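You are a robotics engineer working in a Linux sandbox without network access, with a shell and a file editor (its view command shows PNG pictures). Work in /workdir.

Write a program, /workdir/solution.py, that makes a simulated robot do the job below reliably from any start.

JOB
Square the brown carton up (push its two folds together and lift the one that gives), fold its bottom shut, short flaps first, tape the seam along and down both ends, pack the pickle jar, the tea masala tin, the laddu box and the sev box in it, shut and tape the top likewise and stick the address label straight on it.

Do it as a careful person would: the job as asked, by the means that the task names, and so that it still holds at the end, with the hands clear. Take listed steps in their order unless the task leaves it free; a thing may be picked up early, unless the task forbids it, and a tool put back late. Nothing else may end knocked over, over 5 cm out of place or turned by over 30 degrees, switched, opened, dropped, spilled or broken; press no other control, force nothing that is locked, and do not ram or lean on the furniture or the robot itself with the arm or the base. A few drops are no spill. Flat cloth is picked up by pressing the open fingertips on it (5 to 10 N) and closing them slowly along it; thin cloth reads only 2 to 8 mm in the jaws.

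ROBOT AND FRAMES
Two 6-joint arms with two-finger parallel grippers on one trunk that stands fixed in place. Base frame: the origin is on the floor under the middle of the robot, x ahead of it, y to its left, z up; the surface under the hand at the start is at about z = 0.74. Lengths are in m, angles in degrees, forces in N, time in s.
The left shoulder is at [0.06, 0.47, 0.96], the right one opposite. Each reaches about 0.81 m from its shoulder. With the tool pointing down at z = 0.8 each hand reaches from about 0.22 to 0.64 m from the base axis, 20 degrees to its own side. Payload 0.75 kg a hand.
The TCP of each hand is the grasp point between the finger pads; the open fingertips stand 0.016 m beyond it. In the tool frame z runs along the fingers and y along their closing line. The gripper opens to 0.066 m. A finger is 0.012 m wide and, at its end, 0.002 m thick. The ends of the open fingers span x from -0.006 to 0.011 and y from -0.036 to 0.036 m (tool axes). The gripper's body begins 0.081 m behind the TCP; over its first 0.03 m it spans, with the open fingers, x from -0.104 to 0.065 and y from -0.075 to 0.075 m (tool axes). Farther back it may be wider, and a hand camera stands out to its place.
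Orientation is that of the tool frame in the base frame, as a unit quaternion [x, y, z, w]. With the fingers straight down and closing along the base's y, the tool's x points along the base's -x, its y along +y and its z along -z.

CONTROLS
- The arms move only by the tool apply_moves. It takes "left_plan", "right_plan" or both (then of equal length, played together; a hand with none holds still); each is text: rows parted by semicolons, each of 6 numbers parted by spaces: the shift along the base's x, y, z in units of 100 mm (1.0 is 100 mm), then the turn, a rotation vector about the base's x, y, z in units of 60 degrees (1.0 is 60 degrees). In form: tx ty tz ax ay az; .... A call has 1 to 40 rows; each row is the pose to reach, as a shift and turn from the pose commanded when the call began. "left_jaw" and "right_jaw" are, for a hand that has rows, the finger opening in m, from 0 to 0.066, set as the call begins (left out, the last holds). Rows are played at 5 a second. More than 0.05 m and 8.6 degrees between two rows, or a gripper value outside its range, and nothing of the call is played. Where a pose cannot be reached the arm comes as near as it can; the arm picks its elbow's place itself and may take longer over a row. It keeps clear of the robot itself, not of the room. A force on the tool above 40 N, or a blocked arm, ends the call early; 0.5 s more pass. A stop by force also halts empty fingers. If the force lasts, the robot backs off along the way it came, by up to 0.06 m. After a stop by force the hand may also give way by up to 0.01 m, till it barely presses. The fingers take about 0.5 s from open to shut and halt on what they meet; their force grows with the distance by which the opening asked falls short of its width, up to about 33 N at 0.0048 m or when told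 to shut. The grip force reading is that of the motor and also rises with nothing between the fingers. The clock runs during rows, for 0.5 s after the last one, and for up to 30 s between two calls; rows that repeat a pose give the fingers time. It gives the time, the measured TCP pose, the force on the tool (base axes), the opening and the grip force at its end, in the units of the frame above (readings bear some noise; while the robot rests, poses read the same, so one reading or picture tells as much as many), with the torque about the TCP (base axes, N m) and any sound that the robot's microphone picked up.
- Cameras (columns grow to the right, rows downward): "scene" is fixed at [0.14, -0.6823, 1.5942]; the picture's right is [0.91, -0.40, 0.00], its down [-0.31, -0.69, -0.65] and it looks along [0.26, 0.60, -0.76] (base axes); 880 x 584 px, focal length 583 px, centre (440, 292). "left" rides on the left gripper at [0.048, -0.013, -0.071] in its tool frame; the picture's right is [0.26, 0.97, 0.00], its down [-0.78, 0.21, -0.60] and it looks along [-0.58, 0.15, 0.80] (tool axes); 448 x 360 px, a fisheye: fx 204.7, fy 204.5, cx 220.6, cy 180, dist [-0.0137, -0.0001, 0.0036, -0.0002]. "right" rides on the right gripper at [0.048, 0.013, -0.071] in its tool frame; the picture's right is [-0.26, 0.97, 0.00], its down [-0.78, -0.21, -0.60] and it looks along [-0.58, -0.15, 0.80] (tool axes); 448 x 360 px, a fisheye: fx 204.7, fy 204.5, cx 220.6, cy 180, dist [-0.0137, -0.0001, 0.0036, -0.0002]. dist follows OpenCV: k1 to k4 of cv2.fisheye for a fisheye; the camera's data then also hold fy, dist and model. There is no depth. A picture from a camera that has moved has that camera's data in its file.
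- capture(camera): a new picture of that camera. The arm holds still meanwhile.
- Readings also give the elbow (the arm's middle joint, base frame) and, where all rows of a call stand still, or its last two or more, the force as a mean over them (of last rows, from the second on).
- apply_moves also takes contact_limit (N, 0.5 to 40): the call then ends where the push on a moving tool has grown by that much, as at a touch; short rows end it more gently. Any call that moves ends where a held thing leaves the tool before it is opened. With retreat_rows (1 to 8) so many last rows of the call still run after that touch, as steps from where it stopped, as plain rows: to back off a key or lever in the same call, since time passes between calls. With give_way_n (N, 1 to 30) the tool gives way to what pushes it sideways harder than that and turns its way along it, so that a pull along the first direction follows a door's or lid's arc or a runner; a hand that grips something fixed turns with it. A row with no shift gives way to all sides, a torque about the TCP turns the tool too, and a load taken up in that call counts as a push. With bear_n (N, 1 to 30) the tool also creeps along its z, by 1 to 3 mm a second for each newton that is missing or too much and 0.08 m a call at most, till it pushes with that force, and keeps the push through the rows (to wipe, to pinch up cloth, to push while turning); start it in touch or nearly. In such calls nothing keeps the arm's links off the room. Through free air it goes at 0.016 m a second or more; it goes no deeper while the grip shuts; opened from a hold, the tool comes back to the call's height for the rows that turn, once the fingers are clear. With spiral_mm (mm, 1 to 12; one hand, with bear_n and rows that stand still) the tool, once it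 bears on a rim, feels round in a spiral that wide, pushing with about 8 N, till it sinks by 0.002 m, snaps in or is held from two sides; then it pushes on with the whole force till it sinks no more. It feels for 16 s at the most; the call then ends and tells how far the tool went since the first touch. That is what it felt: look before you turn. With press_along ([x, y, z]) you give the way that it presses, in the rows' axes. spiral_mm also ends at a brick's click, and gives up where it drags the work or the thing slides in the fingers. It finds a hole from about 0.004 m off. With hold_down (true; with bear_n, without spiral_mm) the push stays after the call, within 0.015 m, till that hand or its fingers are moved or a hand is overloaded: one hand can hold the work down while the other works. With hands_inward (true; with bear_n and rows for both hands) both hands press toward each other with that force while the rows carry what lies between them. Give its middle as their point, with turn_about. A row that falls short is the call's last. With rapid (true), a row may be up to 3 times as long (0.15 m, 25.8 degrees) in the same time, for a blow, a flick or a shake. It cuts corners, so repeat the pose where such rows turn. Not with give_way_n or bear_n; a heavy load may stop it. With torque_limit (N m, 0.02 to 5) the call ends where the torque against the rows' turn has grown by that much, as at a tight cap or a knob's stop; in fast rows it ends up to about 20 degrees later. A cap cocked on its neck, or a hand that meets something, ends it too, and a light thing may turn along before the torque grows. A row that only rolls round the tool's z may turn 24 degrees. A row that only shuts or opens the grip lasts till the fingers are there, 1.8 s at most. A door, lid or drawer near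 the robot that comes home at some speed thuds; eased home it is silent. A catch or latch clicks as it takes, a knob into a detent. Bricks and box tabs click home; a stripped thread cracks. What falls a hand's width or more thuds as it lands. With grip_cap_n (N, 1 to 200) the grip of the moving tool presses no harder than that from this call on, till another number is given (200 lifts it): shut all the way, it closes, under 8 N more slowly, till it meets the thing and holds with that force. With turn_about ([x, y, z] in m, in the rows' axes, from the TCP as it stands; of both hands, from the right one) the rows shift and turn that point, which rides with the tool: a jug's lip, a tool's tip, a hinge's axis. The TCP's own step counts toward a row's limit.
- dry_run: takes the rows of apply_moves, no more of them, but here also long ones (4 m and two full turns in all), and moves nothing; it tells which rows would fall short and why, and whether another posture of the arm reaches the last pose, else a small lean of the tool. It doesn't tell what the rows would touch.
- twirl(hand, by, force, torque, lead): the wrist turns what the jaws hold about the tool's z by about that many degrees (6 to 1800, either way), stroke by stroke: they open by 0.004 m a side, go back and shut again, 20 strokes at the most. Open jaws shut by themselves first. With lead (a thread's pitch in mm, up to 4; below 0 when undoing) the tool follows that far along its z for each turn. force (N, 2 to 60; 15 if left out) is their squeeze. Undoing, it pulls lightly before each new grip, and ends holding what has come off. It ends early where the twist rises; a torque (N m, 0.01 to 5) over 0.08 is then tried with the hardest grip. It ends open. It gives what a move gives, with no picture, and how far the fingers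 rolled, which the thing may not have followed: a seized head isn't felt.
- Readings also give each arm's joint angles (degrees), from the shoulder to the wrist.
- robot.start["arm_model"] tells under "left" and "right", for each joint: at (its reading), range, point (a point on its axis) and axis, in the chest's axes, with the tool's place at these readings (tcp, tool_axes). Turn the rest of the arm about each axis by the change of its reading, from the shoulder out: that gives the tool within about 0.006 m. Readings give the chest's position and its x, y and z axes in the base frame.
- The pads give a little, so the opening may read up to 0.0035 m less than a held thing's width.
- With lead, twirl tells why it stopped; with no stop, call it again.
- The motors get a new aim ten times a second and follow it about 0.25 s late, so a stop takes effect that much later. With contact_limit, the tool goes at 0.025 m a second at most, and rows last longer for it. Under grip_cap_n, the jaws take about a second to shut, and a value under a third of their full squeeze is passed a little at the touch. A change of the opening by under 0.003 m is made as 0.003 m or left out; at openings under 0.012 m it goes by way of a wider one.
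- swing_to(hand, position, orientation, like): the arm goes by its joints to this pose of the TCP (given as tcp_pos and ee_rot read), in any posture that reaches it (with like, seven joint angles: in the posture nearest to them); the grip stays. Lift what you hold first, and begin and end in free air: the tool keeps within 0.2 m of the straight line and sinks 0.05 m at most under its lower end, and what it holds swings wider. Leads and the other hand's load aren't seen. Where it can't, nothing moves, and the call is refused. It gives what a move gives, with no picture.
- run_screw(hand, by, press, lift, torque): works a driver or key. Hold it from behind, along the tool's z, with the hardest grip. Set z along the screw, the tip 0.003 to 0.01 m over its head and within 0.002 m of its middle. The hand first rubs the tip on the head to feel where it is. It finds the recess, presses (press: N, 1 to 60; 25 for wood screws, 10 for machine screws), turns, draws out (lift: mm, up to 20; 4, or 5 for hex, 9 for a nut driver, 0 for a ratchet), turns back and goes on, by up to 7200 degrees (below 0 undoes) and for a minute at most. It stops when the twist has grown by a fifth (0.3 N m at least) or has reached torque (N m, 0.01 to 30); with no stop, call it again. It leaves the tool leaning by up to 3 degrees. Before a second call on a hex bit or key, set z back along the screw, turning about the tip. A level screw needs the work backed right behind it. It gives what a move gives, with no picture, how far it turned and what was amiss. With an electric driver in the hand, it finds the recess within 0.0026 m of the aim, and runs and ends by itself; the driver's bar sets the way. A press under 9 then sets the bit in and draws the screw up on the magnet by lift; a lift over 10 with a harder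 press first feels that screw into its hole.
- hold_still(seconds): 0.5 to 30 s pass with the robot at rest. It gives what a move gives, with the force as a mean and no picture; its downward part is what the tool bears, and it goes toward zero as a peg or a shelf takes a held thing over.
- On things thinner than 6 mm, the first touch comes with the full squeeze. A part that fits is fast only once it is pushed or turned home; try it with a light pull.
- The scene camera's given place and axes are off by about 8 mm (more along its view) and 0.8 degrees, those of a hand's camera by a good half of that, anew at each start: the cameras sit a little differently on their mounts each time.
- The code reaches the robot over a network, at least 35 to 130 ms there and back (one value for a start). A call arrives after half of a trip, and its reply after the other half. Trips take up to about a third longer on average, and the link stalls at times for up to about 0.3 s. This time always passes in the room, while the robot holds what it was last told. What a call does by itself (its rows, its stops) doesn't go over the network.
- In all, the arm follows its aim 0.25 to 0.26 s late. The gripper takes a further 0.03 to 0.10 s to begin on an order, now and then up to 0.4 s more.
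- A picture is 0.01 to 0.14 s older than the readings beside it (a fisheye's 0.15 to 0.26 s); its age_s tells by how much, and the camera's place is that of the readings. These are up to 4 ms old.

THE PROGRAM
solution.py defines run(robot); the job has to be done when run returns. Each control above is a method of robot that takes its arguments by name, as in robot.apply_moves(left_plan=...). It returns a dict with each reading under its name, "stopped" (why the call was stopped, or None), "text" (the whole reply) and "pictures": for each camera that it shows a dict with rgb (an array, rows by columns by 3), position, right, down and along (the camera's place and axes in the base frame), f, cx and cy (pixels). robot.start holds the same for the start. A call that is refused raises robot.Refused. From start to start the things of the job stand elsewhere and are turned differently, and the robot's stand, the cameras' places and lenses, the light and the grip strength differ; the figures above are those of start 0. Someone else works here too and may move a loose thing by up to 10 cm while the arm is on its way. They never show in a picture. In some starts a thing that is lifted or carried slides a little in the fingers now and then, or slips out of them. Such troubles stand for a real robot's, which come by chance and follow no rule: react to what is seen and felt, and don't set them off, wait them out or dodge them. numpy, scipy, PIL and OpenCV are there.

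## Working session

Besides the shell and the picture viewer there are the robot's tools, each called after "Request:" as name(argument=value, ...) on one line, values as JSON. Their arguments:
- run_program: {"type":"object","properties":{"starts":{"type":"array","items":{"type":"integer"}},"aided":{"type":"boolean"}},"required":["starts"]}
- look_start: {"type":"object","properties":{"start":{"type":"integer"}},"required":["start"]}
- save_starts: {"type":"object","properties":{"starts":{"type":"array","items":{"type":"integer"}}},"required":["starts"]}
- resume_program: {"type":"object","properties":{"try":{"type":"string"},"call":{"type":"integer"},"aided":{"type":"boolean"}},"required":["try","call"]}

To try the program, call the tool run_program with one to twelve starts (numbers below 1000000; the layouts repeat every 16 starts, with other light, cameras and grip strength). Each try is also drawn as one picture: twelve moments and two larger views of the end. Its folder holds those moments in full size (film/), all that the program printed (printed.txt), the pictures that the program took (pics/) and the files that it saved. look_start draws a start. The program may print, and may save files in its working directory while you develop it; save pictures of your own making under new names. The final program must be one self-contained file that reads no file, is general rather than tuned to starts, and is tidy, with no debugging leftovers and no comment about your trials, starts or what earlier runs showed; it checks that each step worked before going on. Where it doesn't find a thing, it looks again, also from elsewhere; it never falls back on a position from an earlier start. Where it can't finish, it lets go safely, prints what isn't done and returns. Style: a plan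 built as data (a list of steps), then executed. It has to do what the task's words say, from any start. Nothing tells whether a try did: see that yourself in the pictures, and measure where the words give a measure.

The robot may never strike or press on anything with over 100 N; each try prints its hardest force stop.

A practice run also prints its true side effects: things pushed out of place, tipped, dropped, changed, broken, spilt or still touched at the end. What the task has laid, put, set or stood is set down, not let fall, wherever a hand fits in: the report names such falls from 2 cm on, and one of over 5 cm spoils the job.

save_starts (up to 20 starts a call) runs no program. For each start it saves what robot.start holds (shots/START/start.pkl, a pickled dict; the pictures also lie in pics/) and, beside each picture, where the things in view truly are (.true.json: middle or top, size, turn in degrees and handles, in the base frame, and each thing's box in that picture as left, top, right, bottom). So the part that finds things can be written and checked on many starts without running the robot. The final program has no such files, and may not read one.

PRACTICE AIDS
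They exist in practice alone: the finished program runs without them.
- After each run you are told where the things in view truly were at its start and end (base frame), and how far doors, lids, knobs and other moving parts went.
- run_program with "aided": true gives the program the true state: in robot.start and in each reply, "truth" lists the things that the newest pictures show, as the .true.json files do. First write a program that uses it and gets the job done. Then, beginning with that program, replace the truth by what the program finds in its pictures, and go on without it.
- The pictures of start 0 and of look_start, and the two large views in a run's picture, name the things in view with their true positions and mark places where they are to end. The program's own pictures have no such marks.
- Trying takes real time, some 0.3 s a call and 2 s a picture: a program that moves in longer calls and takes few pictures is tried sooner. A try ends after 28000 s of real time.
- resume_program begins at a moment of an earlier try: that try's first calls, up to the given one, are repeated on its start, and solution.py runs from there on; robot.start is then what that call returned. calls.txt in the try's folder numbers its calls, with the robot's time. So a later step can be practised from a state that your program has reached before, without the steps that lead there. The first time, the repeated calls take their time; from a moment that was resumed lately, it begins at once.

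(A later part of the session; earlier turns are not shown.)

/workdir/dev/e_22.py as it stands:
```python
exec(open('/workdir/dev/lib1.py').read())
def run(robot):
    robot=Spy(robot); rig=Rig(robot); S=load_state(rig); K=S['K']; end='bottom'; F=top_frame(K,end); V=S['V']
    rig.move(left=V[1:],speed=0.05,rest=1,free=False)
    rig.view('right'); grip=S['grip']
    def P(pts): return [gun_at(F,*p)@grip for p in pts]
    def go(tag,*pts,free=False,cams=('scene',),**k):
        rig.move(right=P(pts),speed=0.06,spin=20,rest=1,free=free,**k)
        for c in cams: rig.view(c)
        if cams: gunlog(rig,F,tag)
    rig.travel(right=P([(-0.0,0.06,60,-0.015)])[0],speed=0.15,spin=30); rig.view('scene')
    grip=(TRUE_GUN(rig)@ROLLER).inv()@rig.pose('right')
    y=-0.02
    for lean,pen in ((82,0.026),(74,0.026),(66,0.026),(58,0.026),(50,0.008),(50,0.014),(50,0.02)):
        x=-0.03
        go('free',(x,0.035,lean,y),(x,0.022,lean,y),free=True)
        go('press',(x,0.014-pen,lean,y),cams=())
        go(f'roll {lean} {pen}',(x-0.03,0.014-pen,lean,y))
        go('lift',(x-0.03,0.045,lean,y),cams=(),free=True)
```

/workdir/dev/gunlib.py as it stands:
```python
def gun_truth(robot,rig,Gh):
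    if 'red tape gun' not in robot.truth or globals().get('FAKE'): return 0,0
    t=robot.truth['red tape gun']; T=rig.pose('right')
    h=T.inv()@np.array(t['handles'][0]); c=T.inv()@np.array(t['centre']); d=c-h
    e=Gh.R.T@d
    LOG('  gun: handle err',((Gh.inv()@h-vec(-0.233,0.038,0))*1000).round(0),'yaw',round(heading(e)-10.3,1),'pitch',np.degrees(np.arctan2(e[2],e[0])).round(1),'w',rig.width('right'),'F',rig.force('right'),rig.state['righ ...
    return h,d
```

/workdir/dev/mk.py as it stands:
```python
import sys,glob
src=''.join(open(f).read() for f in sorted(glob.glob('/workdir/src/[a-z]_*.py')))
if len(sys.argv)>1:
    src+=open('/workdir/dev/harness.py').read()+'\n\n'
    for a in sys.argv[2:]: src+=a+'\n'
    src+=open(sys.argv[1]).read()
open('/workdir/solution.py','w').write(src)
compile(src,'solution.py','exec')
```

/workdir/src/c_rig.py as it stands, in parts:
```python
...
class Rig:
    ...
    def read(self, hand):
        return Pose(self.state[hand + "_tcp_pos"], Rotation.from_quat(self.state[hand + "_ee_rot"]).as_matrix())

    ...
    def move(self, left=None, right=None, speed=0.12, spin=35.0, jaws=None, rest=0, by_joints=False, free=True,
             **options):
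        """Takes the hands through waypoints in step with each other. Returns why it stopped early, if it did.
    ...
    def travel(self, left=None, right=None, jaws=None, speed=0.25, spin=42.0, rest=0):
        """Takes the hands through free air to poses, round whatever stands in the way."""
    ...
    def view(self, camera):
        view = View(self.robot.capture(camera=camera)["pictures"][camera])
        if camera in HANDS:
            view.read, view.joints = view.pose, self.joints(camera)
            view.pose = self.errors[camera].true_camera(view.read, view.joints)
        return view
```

```bash
cd /workdir; cat $(ls -d runs/*|tail -1)/log.txt | cut -c1-150 | grep -v " mv"
```

```text
  GUN free [-33. -21.  15.] lean 82.2 side 0.5 inhand [14. -2. -7.] [10.5 -3. ] w 0.0223 F [-1.  0. -3.] Ty 0.34
  GUN roll 82 0.026 [-56. -22.  10.] lean 88.2 side -1.2 inhand [14. -1. -7.] [9.4 1.1] w 0.0218 F [ 4. -4.  1.] Ty -0.33
  GUN free [-28. -24.  27.] lean 76.7 side -1.2 inhand [14. -1. -6.] [ 9.9 -0.3] w 0.0218 F [-1. -0. -3.] Ty 0.29
  GUN roll 74 0.026 [-55. -25.  12.] lean 81.0 side -0.8 inhand [14. -1. -6.] [9.2 1.9] w 0.0218 F [ 5. -3.  0.] Ty -0.41
  GUN free [-26. -25.  27.] lean 69.5 side -1.4 inhand [14. -1. -6.] [ 9.5 -0.2] w 0.0218 F [-0.  1. -3.] Ty 0.3
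  GUN roll 66 0.026 [-51. -25.  12.] lean 72.5 side -1.1 inhand [14. -1. -7.] [9.1 1.9] w 0.0218 F [ 4. -4. -0.] Ty -0.32
  GUN free [-23. -27.  27.] lean 61.8 side -2.0 inhand [15. -1. -6.] [9.1 0.3] w 0.0218 F [-3.  3. -4.] Ty 0.4
  GUN roll 58 0.026 [-49. -25.  13.] lean 64.6 side -1.2 inhand [15. -0. -7.] [8.8 1.9] w 0.0218 F [ 4. -4. -0.] Ty -0.46
  GUN free [-22. -28.  27.] lean 54.0 side -2.2 inhand [15. -1. -6.] [8.9 0.2] w 0.0218 F [-3.  4. -3.] Ty 0.31
  GUN roll 50 0.008 [-59. -25.  12.] lean 52.7 side -1.0 inhand [15. -0. -6.] [ 9.1 -0.6] w 0.0218 F [ 3. -4. -6.] Ty 0.36
  GUN free [-23. -29.  25.] lean 53.3 side -2.4 inhand [15. -0. -6.] [8.6 0.2] w 0.0218 F [-2.  4. -2.] Ty 0.36
  GUN roll 50 0.014 [-53. -23.  13.] lean 54.0 side -0.8 inhand [15. -1. -6.] [9.3 0.1] w 0.0218 F [ 2. -5. -3.] Ty 0.02
  GUN free [-22. -28.  26.] lean 53.7 side -1.8 inhand [15. -1. -6.] [9.1 0.1] w 0.0218 F [-3.  3. -3.] Ty 0.34
  GUN roll 50 0.02 [-49. -24.  12.] lean 55.5 side -1.1 inhand [15. -1. -6.] [8.9 0.9] w 0.0218 F [ 3. -5. -1.] Ty -0.39
```

```bash
cd /workdir; python3 - <<'E'
s=open('dev/e_22.py').read()
s=s.replace("    rig.move(left=V[1:],speed=0.05,rest=1,free=False)\n","")
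s=s.replace("rig.travel(right=P([(-0.0,0.06,60,-0.015)])[0],speed=0.15,spin=30); rig.view('scene')","go('lift',(0.07,0.04,0)); go('on',(0.02,0.045,20)); go('on',(-0.03,0.045,60),free=True)")
s=s.replace("y=-0.02","y=0.0").replace("((82,0.026),(74,0.026),(66,0.026),(58,0.026),(50,0.008),(50,0.014),(50,0.02))","((76,0.026),(66,0.026),(58,0.026),(50,0.024),(42,0.02),(32,0.016),(22,0.012))")
open('dev/e_22.py','w').write(s)
E
python3 dev/mk.py dev/e_22.py 'RESUME_CALL=176' "RESUME_TRY='044_start1'"; python3 dev/fake.py
```

```text
fake ok, sim s 50
```

```bash
cd /workdir; ls; ls dev src; wc -l src/*.py dev/*.py
```

```text
dev
pics
runs
shots
solution.py
src
start0
tmp
dev:
calfit.py
calfit2.py
calfit3.py
calfit4.py
chk.py
dbg_route.py
e_1.py
e_10.py
e_11.py
e_12.py
e_13.py
e_14.py
e_15.py
e_16.py
e_17.py
e_18.py
e_19.py
e_2.py
e_20.py
e_21.py
e_22.py
e_3.py
e_4.py
e_5.py
e_6.py
e_7.py
e_8.py
e_9.py
e_cal.py
e_ctl.py
fake.py
fric.py
fric2.py
fric3.py
gunlib.py
handshape.py
harness.py
lay.py
lib1.py
map1.py
map2.py
mk.py
show.py
util.py

src:
a_base.py
b_arm.py
c_rig.py
d_edges.py
e_flat.py
f_carton.py
   133 src/a_base.py
   132 src/b_arm.py
   225 src/c_rig.py
    56 src/d_edges.py
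   154 src/e_flat.py
    44 src/f_carton.py
    57 dev/calfit.py
    55 dev/calfit2.py
    49 dev/calfit3.py
    27 dev/calfit4.py
     5 dev/chk.py
     4 dev/dbg_route.py
    26 dev/e_1.py
    15 dev/e_10.py
    21 dev/e_11.py
    23 dev/e_12.py
    13 dev/e_13.py
    28 dev/e_14.py
    18 dev/e_15.py
    10 dev/e_16.py
    36 dev/e_17.py
    19 dev/e_18.py
    26 dev/e_19.py
    36 dev/e_2.py
    27 dev/e_20.py
    29 dev/e_21.py
    18 dev/e_22.py
    34 dev/e_3.py
    28 dev/e_4.py
    26 dev/e_5.py
    19 dev/e_6.py
    42 dev/e_7.py
    10 dev/e_8.py
    20 dev/e_9.py
    31 dev/e_cal.py
    24 dev/e_ctl.py
    34 dev/fake.py
    28 dev/fric.py
    16 dev/fric2.py
    29 dev/fric3.py
     7 dev/gunlib.py
    24 dev/handshape.py
   185 dev/harness.py
    27 dev/lay.py
   112 dev/lib1.py
    15 dev/map1.py
     5 dev/map2.py
     8 dev/mk.py
    19 dev/show.py
    46 dev/util.py
  2075 total
```

```bash
cd /workdir; cat dev/e_22.py; cat dev/lib1.py
```

```text
exec(open('/workdir/dev/lib1.py').read())
def run(robot):
    robot=Spy(robot); rig=Rig(robot); S=load_state(rig); K=S['K']; end='bottom'; F=top_frame(K,end); V=S['V']
    rig.view('right'); grip=S['grip']
    def P(pts): return [gun_at(F,*p)@grip for p in pts]
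    def go(tag,*pts,free=False,cams=('scene',),**k):
        rig.move(right=P(pts),speed=0.06,spin=20,rest=1,free=free,**k)
        for c in cams: rig.view(c)
        if cams: gunlog(rig,F,tag)
    go('lift',(0.07,0.04,0)); go('on',(0.02,0.045,20)); go('on',(-0.03,0.045,60),free=True)
    grip=(TRUE_GUN(rig)@ROLLER).inv()@rig.pose('right')
    y=0.0
    for lean,pen in ((76,0.026),(66,0.026),(58,0.026),(50,0.024),(42,0.02),(32,0.016),(22,0.012)):
        x=-0.03
        go('free',(x,0.035,lean,y),(x,0.022,lean,y),free=True)
        go('press',(x,0.014-pen,lean,y),cams=())
        go(f'roll {lean} {pen}',(x-0.03,0.014-pen,lean,y))
        go('lift',(x-0.03,0.045,lean,y),cams=(),free=True)
exec(open('/workdir/dev/e_7.py').read().split('def run')[0])
def clamp(B,hand,tail,lean,gap,at=(0,0),flip=1):
    """open fingertips on an end wall; tail: direction (box frame) in the wall toward the hand"""
    s=-SIDE[hand]*np.sign(B.R[1,0]*-1)  # +1: wall at +x
    n=s*X; z=-(cs(lean)[0]*n+cs(lean)[1]*tail); y=np.cross(n,tail)*flip
    T=tool(n*(0.109+gap)+vec(0,*at),z,y)
    low=-0.006 if T.R[:,0]@n>0 else 0.007
    return B@T.shifted(T.R@vec(-low,0,-0.016))
def pinch(B,hand,ang,end=-1,flip=1,y=0.0,deep=0.016):
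    """pads on a short flap; ang: degrees of the hand's tail from the flap's own direction toward -y of the box"""
    s=-SIDE[hand]*np.sign(B.R[1,0]*-1)
    tail=end*Z*cs(ang)[0]-Y*cs(ang)[1]
    return B@tool(vec(s*0.107,y,end*(0.114-deep)),-tail,X*flip)
BOXC=np.array([(x,y,z) for x in (-.1,.1) for y in (-.074,.074) for z in (-.118,.118)])
import itertools
def attitudes(out,leans,sways,rolls):
    """tool axes pointing down, the tail leaning toward out and across it"""
    across=np.cross(Z,out)
    return [turn(out,-sw)@turn(across,le)@tool(vec(0,0,0),-Z,turn(Z,ro)@across).R for le in leans for sw in sways for ro in rolls]
def fold_way(K,wall,end,R,stops,x=0.0):
    return [Pose(K.flap(wall,end,a)@vec(x,0.006-sink,r),R).ahead(-0.012) for a,r,sink in stops]
def best_pair(rig,ways,width,**kw):
    ranked={}
    for h,options in ways.items():
        sc=[(min(rig.room(h,w,width,**kw),0.03)-0.002*np.abs(ease(h,w)[0][:,[3,5]]).max()/90,i) for i,w in enumerate(options)]
        ranked[h]=[(s,i,rig.balls(h,ease(h,options[i])[0],width)) for s,i in sorted(sc,reverse=True)[:25]]
    s,i,j=max((min(a[0],b[0],apart(a[2],b[2]).min()-0.02)+0.1*(a[0]+b[0]),a[1],b[1]) for a in ranked['left'] for b in ranked['right'])
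    LOG('pair',round(s,4),i,j)
    return {'left':i,'right':j}
def grasp(K,wall,end,ang,flip,x=0.0,deep=0.016):
    F=K.flap(wall,end)
    return F@tool(vec(x,0,FLAP-deep),-turn(Y,ang)@Z,Y*flip)
def carry(rig,K,E,walls,end,angs,xs,lift=0.015):
    B=K.pose
    def way(a):
        P=B.nudged(a*B.to(E)); low=(P@BOXC)[:,2].min()
        return P.shifted(Z*(TABLE-low+lift*min(1,8*a,8*(1-a))))
    opts=list(itertools.product(angs,(1,-1),xs)); ways={h:[[grasp(K.moved(way(a)),walls[h],end,*o) for a in np.linspace(0,1,5)] for o in opts] for h in HANDS}
    ok={h:[i for i,w in enumerate(ways[h]) if rig.room(h,[w[0].ahead(-0.04),w[0]],0.04,touch=['carton'])>0.004] for h in HANDS}
    pick=best_pair(rig,{h:[ways[h][i] for i in ok[h]] for h in HANDS},0.0,ignore=['carton']); o={h:opts[ok[h][pick[h]]] for h in HANDS}; LOG(o)
    def hands(P,back=0): return {h:grasp(K.moved(P),walls[h],end,*o[h]).ahead(-back) for h in HANDS}
    rig.travel(**hands(B,0.045),jaws={'left':0.04,'right':0.04},rest=1)
    rig.move(**hands(B,0.02),speed=0.06); rig.move(**hands(B),speed=0.05,rest=1)
    rig.move(jaws={'left':0,'right':0},rest=4,free=False); LOG(rig.width('left'),rig.width('right'))
    W=[hands(way(a)) for a in np.linspace(0,1,17)[1:]]
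    rig.move(**{h:[w[h] for w in W] for h in HANDS},speed=0.08,spin=25,free=False,rest=1)
    rig.move(jaws={'left':0.03,'right':0.03},rest=3)
    rig.move(**{h:p.shifted(Z*0.045) for h,p in hands(E).items()}); return TRUE_CARTON(rig,'carried',old=K.moved(E))
def fold(rig,K,walls,end,stops,hold,xs=(0,),leans=(5,15,25),look=True):
    rig.solids['carton']=[s for n,s in K.panels().items() if n not in [(w,end) for w in walls.values()]]
    opts={h:list(itertools.product(attitudes(K.wall(walls[h]).R[:,1],leans,(-30,-15,0,15,30),range(0,360,45)),xs)) for h in HANDS}
    ways={h:[fold_way(K,walls[h],end,R,stops,x) for R,x in opts[h]] for h in HANDS}
    pick=best_pair(rig,ways,0.0,touch=['carton'])
    rig.solids['carton']=list(K.panels().values())
    W={h:ways[h][pick[h]] for h in HANDS}
    rig.travel(**{h:W[h][0] for h in HANDS},jaws={'left':0,'right':0})
    for k in range(2,len(stops),2):
        rig.move(**{h:W[h][k-1:k+1] for h in HANDS},speed=0.06,free=False,rest=1); TRUE_CARTON(rig,str(stops[k]),old=K)
    rig.state=rig.robot.hold_still(seconds=hold)
    rig.move(**{h:[W[h][-1].ahead(-0.05),W[h][-1].ahead(-0.09)] for h in HANDS},speed=0.1,rest=2)
    return TRUE_CARTON(rig,'rest',old=Carton(K.pose,90,{**K.flaps,**{(w,end):stops[-1][0]-45 for w in walls.values()}}))
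def bent(K,end,**a): return Carton(K.pose,K.corner,{**K.flaps,**{(w,end):v for w,v in a.items()}})
def top_frame(K,end):
    """on the long flaps' hinge level, x along the seam toward the robot's right, z up"""
    x=K.pose.R[:,0]*np.sign(-K.pose.R[1,0]); x=unit(x*vec(1,1,0))
    return Pose(K.pose@(ENDS[end]*0.048*Z),np.column_stack([x,np.cross(Z,x),Z]))
def wedge(F,hand,tilt,sway,flip,y):
    s=-SIDE[hand]; R=turn(X,sway)@turn(Y,s*tilt)
    tip=vec(-s*0.049,y,-0.007)
    return F@tool(tip+R@vec(s*0.034,0,0.016),R@-Z,R@X*flip)

def push_options(rig,K,hand,wall,end,stops,xs,leans=(5,15,25,35),width=0.0,alone=False,ignore=()):
    F=top_frame(K,end); sg=np.sign(K.flap(wall,end).R[:,0]@F.R[:,0])
    rig.solids['carton']=[s for n,s in K.panels().items() if n!=(wall,end) and n not in ignore]
    opts=list(itertools.product(attitudes(K.wall(wall).R[:,1],leans,(-30,-15,0,15,30),range(0,360,45)),xs))
    ways=[fold_way(K,wall,end,R,stops,sg*x) for R,x in opts]
    sc=[min(rig.room(hand,w,width,touch=['carton'],alone=alone),0.02)-0.002*np.abs(ease(hand,w)[0][:,[3,5]]).max()/90-0.1*abs(o[1]-xs[0]) for w,o in zip(ways,opts)]
    i=int(np.argmax(sc)); LOG('push',hand,wall,round(sc[i],4),i,opts[i][1]); rig.solids['carton']=list(K.panels().values())
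    return ways[i]
exec(open('/workdir/dev/gunlib.py').read())
GRIP=tool(vec(-0.188,0.038,-0.004),turn(Y,-48)@-Z,-Y)
GUN_BALLS=np.array([(0,0,z,0.014) for z in (-0.014,0.014)]+[(-0.035,0.01,z,0.022) for z in (-0.008,0.008)]+[(-0.107+0.028*cs(a)[0],0.06+0.028*cs(a)[1],0,0.031) for a in range(0,360,60)]+[(x,0.01,-0.015,0.018) for x in (-0.07,-0.1,-0.13,-0.16)]+[(x,0.038,0,0.018) for x in (-0.18,-0.21,-0.245,-0.275)])
def gun_at(F,x,z,lean,y=0.0):
    """roller axis at (x,y,z) of the top frame; travel toward -x"""
    gx=-Z*cs(lean)[0]+X*cs(lean)[1]
    return F@Pose((x,y,z),np.column_stack([gx,np.cross(-Y,gx),-Y]))
def press_pose(F,x,y,z,R): return F@Pose((x,y,z),R).ahead(-0.016)
def TRUE_GUN(rig):
    """gun pose in the world from the truth's two points, its roll from the hand"""
    t=rig.robot.truth.get('red tape gun'); T=rig.pose('right')
    if t is None or globals().get('FAKE'): return T@GRIP.inv()
    h=np.array(t['handles'][0]); c=np.array(t['centre']); G0=T@GRIP.inv(); d=G0.R.T@(c-h)
    pitch=np.degrees(np.arctan2(d[2],d[0])); R=G0.R@turn(Y,-pitch); d=R.T@(c-h); R=R@turn(Z,heading(d)-10.25)
    return Pose((h+c)/2-R@vec(-0.186,0.0465,0),R)
def gunlog(rig,F,tag):
    g=F.inv()@TRUE_GUN(rig); e=(rig.pose('right')@GRIP.inv()).inv()@TRUE_GUN(rig)
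    LOG('  GUN',tag,(g.p*1000).round(0),'lean',np.degrees(np.arctan2(g.R[0,0],-g.R[2,0])).round(1),'side',np.degrees(np.arcsin(g.R[1,0])).round(1),'inhand',((e@vec(-0.188,0.038,0)-vec(-0.188,0.038,0))*1000).round(0),np.degrees(rotvec(e.R))[1:].round(1),'w',rig.width('right'),'F',(F.R.T@rig.force('right')).round(0),'Ty',(F.R.T@rig.state['right_torque'])[1].round(2))
def anchor_way(rig,K,F,sweep,xs,ys):
    opts=list(itertools.product(attitudes(Y,(15,30,45),(-40,-20,0,20,40),range(0,360,45)),xs,ys))
    ways=[[press_pose(F,x,y,z,R) for z in (0.04,0.01,-0.012)] for R,x,y in opts]
    sc=[min(rig.room('left',w[:2],0.0,touch=['carton']),0.02) for w in ways]
    sc=[min(s,apart(sweep,rig.balls('left',ease('left',w[1:2])[0],0.0)).min()) if s>0 else s-1 for s,w in zip(sc,ways)]
    i=int(np.argmax(sc)); LOG('anchor',round(sc[i],4),i,opts[i][1:]); return ways[i]
ROLLER=Pose((0.002,0.005,0))
def inspect(rig,F,spots):
    for tgt,gaze,dist in spots:
        best=[]
        for ro in range(0,360,30):
            M=mount_of(None,'left'); g=F.R@unit(vec(*gaze)); cam=tool(F@vec(*tgt)-g*dist,g,turn(g,ro)@np.cross(g,vec(0.3,0.2,1))); cam=Pose(cam.p,cam.R@turn(X,-17))
            T=cam@Pose(M.p,Rotation.from_matrix(M.R).as_matrix()).inv(); best.append((min(rig.room('left',[T],0.066,alone=False),0.03)-1e-5*np.abs(ease('left',[T])[0][0,[3,5]]).sum(),ro,T))
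        s,ro,T=max(best,key=lambda b:b[0]); LOG('look',round(s,3),ro)
        if s>0.005: rig.travel(left=T,jaws={'left':0.066},rest=2); rig.view('left')
```

Request:
resume_program(try="044_start1", call=176, aided=true)

```text
start 1: the program ran to its end; ended at 378 s after 49 calls; force stops 0; side effects: parcel back bottom is still touched; tape gun is still touched; picture: runs/046_start1/film.png
truly, at the start (base frame, m): brown carton middle [0.427, 0.05, 0.742], turned -91.0 degrees; pickle jar middle [0.53, 0.464, 0.78], turned -54.0 degrees; brown carton inside top [0.384, 0.051, 0.813], turned -91.0 degrees; tea masala tin middle [0.576, 0.379, 0.779], turned -68.0 degrees; laddu box middle [0.44, 0.415, 0.764], turned -59.0 degrees; sev box middle [0.486, 0.33, 0.766], turned -59.0 degrees; address label middle [0.382, -0.46, 0.815], turned -82.0 degrees; brown carton back bottom flap middle [0.34, -0.088, 0.751], turned to 0.0 degrees (shut 90.0, open 0.0); brown carton front bottom flap middle [0.343, 0.052, 0.742], turned to 0.0 degrees (shut 90.0, open 0.0); brown carton back wall middle [0.424, -0.09, 0.751], turned to 178.0 degrees (shut 90.0, open 0.0); brown carton left bottom flap middle [0.347, 0.087, 0.748], turned to 0.0 degrees (shut 90.0, open 0.0); brown carton left wall middle [0.427, 0.085, 0.748], turned to 2.0 degrees (shut 90.0, open 0.0); brown carton back top flap middle [0.508, -0.091, 0.751], turned to 0.0 degrees (shut 90.0, open 0.0); brown carton front top flap middle [0.51, 0.049, 0.742], turned to 0.0 degrees (shut 90.0, open 0.0); brown carton left top flap middle [0.507, 0.084, 0.748], turned to 0.0 degrees (shut 90.0, open 0.0); yellow tray middle [0.505, 0.395, 0.746], turned -62.0 degrees
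truly, at the end (base frame, m): brown carton middle [0.349, -0.114, 0.859], turned -29.0 degrees; pickle jar middle [0.53, 0.464, 0.78], turned -54.0 degrees; brown carton inside top [0.384, -0.051, 0.901], turned -29.0 degrees; tea masala tin middle [0.576, 0.379, 0.779], turned -68.0 degrees; laddu box middle [0.44, 0.415, 0.764], turned -59.0 degrees; sev box middle [0.486, 0.33, 0.766], turned -59.0 degrees; address label middle [0.382, -0.46, 0.815], turned -82.0 degrees; brown carton back bottom flap middle [0.402, -0.019, 0.907], turned to 90.0 degrees (shut 90.0, open 0.0); brown carton back wall middle [0.419, 0.012, 0.859], turned to 90.2 degrees (shut 90.0, open 0.0); brown carton right bottom flap middle [0.446, -0.085, 0.903], turned to 89.7 degrees (shut 90.0, open 0.0); red tape gun middle [0.323, -0.022, 1.103], turned -31.0 degrees; brown carton front bottom flap middle [0.366, -0.083, 0.907], turned to 90.0 degrees (shut 90.0, open 0.0); brown carton left bottom flap middle [0.322, -0.017, 0.903], turned to 89.7 degrees (shut 90.0, open 0.0); brown carton right wall middle [0.478, -0.102, 0.859], turned to 89.8 degrees (shut 90.0, open 0.0); brown carton left wall middle [0.29, 0.0, 0.859], turned to 89.8 degrees (shut 90.0, open 0.0); brown carton back top flap middle [0.419, 0.012, 0.775], turned to 0.3 degrees (shut 90.0, open 0.0)
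truly, parts that move: brown carton back bottom flap turns from 90 (shut) to 0 (open) degrees: 0 at the start, 0 to 90.3 on the way, 90 at the end; brown carton front bottom flap turns from 90 (shut) to 0 (open) degrees: 0 at the start, 0 to 90.3 on the way, 90 at the end; brown carton back wall turns from 90 (shut) to 0 (open) degrees: 178 at the start, 90.1 to 178 on the way, 90.2 at the end; brown carton left bottom flap turns from 90 (shut) to 0 (open) degrees: 0 at the start, 0 to 90 on the way, 89.7 at the end; brown carton left wall turns from 90 (shut) to 0 (open) degrees: 2 at the start, 2 to 89.9 on the way, 89.8 at the end; brown carton back top flap turns from 90 (shut) to 0 (open) degrees: 0 at the start, -0.5 to 1.7 on the way, 0.3 at the end; brown carton front top flap turns from 90 (shut) to 0 (open) degrees: 0 at the start, 0 to 0 on the way, 0 at the end; brown carton left top flap turns from 90 (shut) to 0 (open) degrees: 0 at the start, 0 to 0 on the way, 0 at the end
```

```bash
cd /workdir; cat $(ls -d runs/*|tail -1)/log.txt | cut -c1-170 | grep -v " mv"
```

```text
  GUN lift [70.  5. 43.] lean 1.4 side 0.2 inhand [9. 1. 0.] [7.2 1.2] w 0.0218 F [-3. -6. -9.] Ty 0.09
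  GUN on [15.  9. 41.] lean 20.2 side 0.7 inhand [14.  0. -2.] [7.7 0.1] w 0.0218 F [-0.  6. -1.] Ty 0.25
  [182] {'heard': 'snap'}
  GUN on [-32.   7.  41.] lean 60.2 side 0.7 inhand [14. -1. -4.] [ 6.5 -0.1] w 0.0218 F [ 2. -4. -4.] Ty 0.45
  GUN free [-30.   4.  23.] lean 76.8 side 1.3 inhand [14. -1. -4.] [ 7.1 -0.3] w 0.0218 F [-2.  1. -1.] Ty -0.03
  [186] {'heard': 'rip'}
  [187] {'heard': 'rip'}
  GUN roll 76 0.026 [-52.   0.  11.] lean 83.4 side 0.2 inhand [14. -1. -4.] [6.9 5.7] w 0.0228 F [ 4. -3.  1.] Ty -0.6
  [190] {'heard': 'snap'}
  GUN free [-31.   4.  16.] lean 66.4 side 1.0 inhand [16. -1. -4.] [ 7.9 -0.1] w 0.0218 F [-1.  2. -3.] Ty 0.31
  [192] {'heard': 'rip'}
  [193] {'heard': 'rip'}
  GUN roll 66 0.026 [-51.   3.  13.] lean 71.9 side 0.8 inhand [15. -1. -4.] [6.8 4.3] w 0.0223 F [ 3. -4.  2.] Ty -0.68
  GUN free [-31.  -2.  16.] lean 58.1 side -0.4 inhand [16. -1. -4.] [6.5 0. ] w 0.0218 F [-2.  3. -4.] Ty 0.31
  [198] {'heard': 'rip'}
  [199] {'heard': 'rip'}
  GUN roll 58 0.026 [-45.   2.  14.] lean 64.5 side 0.7 inhand [16. -0. -4.] [6.8 4.3] w 0.0223 F [ 3. -4.  1.] Ty -0.62
  GUN free [-32.   1.  18.] lean 49.4 side 0.3 inhand [16. -0. -3.] [ 7.3 -0.5] w 0.0218 F [-2.  4. -3.] Ty 0.3
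  [204] {'heard': 'rip'}
  [205] {'heard': 'rip'}
  GUN roll 50 0.024 [-41.   2.  13.] lean 57.0 side 0.8 inhand [16.  0. -4.] [6.2 4.5] w 0.0224 F [ 3. -4.  2.] Ty -0.73
  GUN free [-29.  -2.  18.] lean 42.3 side -0.4 inhand [16.  0. -3.] [6.8 0.1] w 0.0218 F [-2.  6. -3.] Ty 0.31
  [210] {'heard': 'rip'}
  [211] {'heard': 'rip'}
  GUN roll 42 0.02 [-48.   3.  13.] lean 46.7 side 1.0 inhand [16.  0. -4.] [6.2 2.3] w 0.0219 F [ 3. -4.  0.] Ty -0.6
  GUN free [-30.  -3.  17.] lean 32.2 side -1.5 inhand [17.  0. -3.] [6.  0.1] w 0.0218 F [-1.  6. -2.] Ty 0.23
  [216] {'heard': 'rip'}
  [217] {'heard': 'rip'}
  GUN roll 32 0.016 [-47.  -3.  13.] lean 35.8 side -0.1 inhand [16. -0. -3.] [4.8 1.3] w 0.0218 F [ 3. -4.  1.] Ty -0.49
  GUN free [-29.  -4.  19.] lean 22.6 side -1.5 inhand [17.  0. -3.] [5.6 0.5] w 0.0218 F [-1.  6. -2.] Ty 0.18
  [222] {'heard': 'rip'}
  [223] {'heard': 'rip'}
  GUN roll 22 0.012 [-57.  -2.  14.] lean 23.3 side 0.1 inhand [16.  1. -3.] [5.1 0. ] w 0.0218 F [ 2. -4.  1.] Ty -0.19
```

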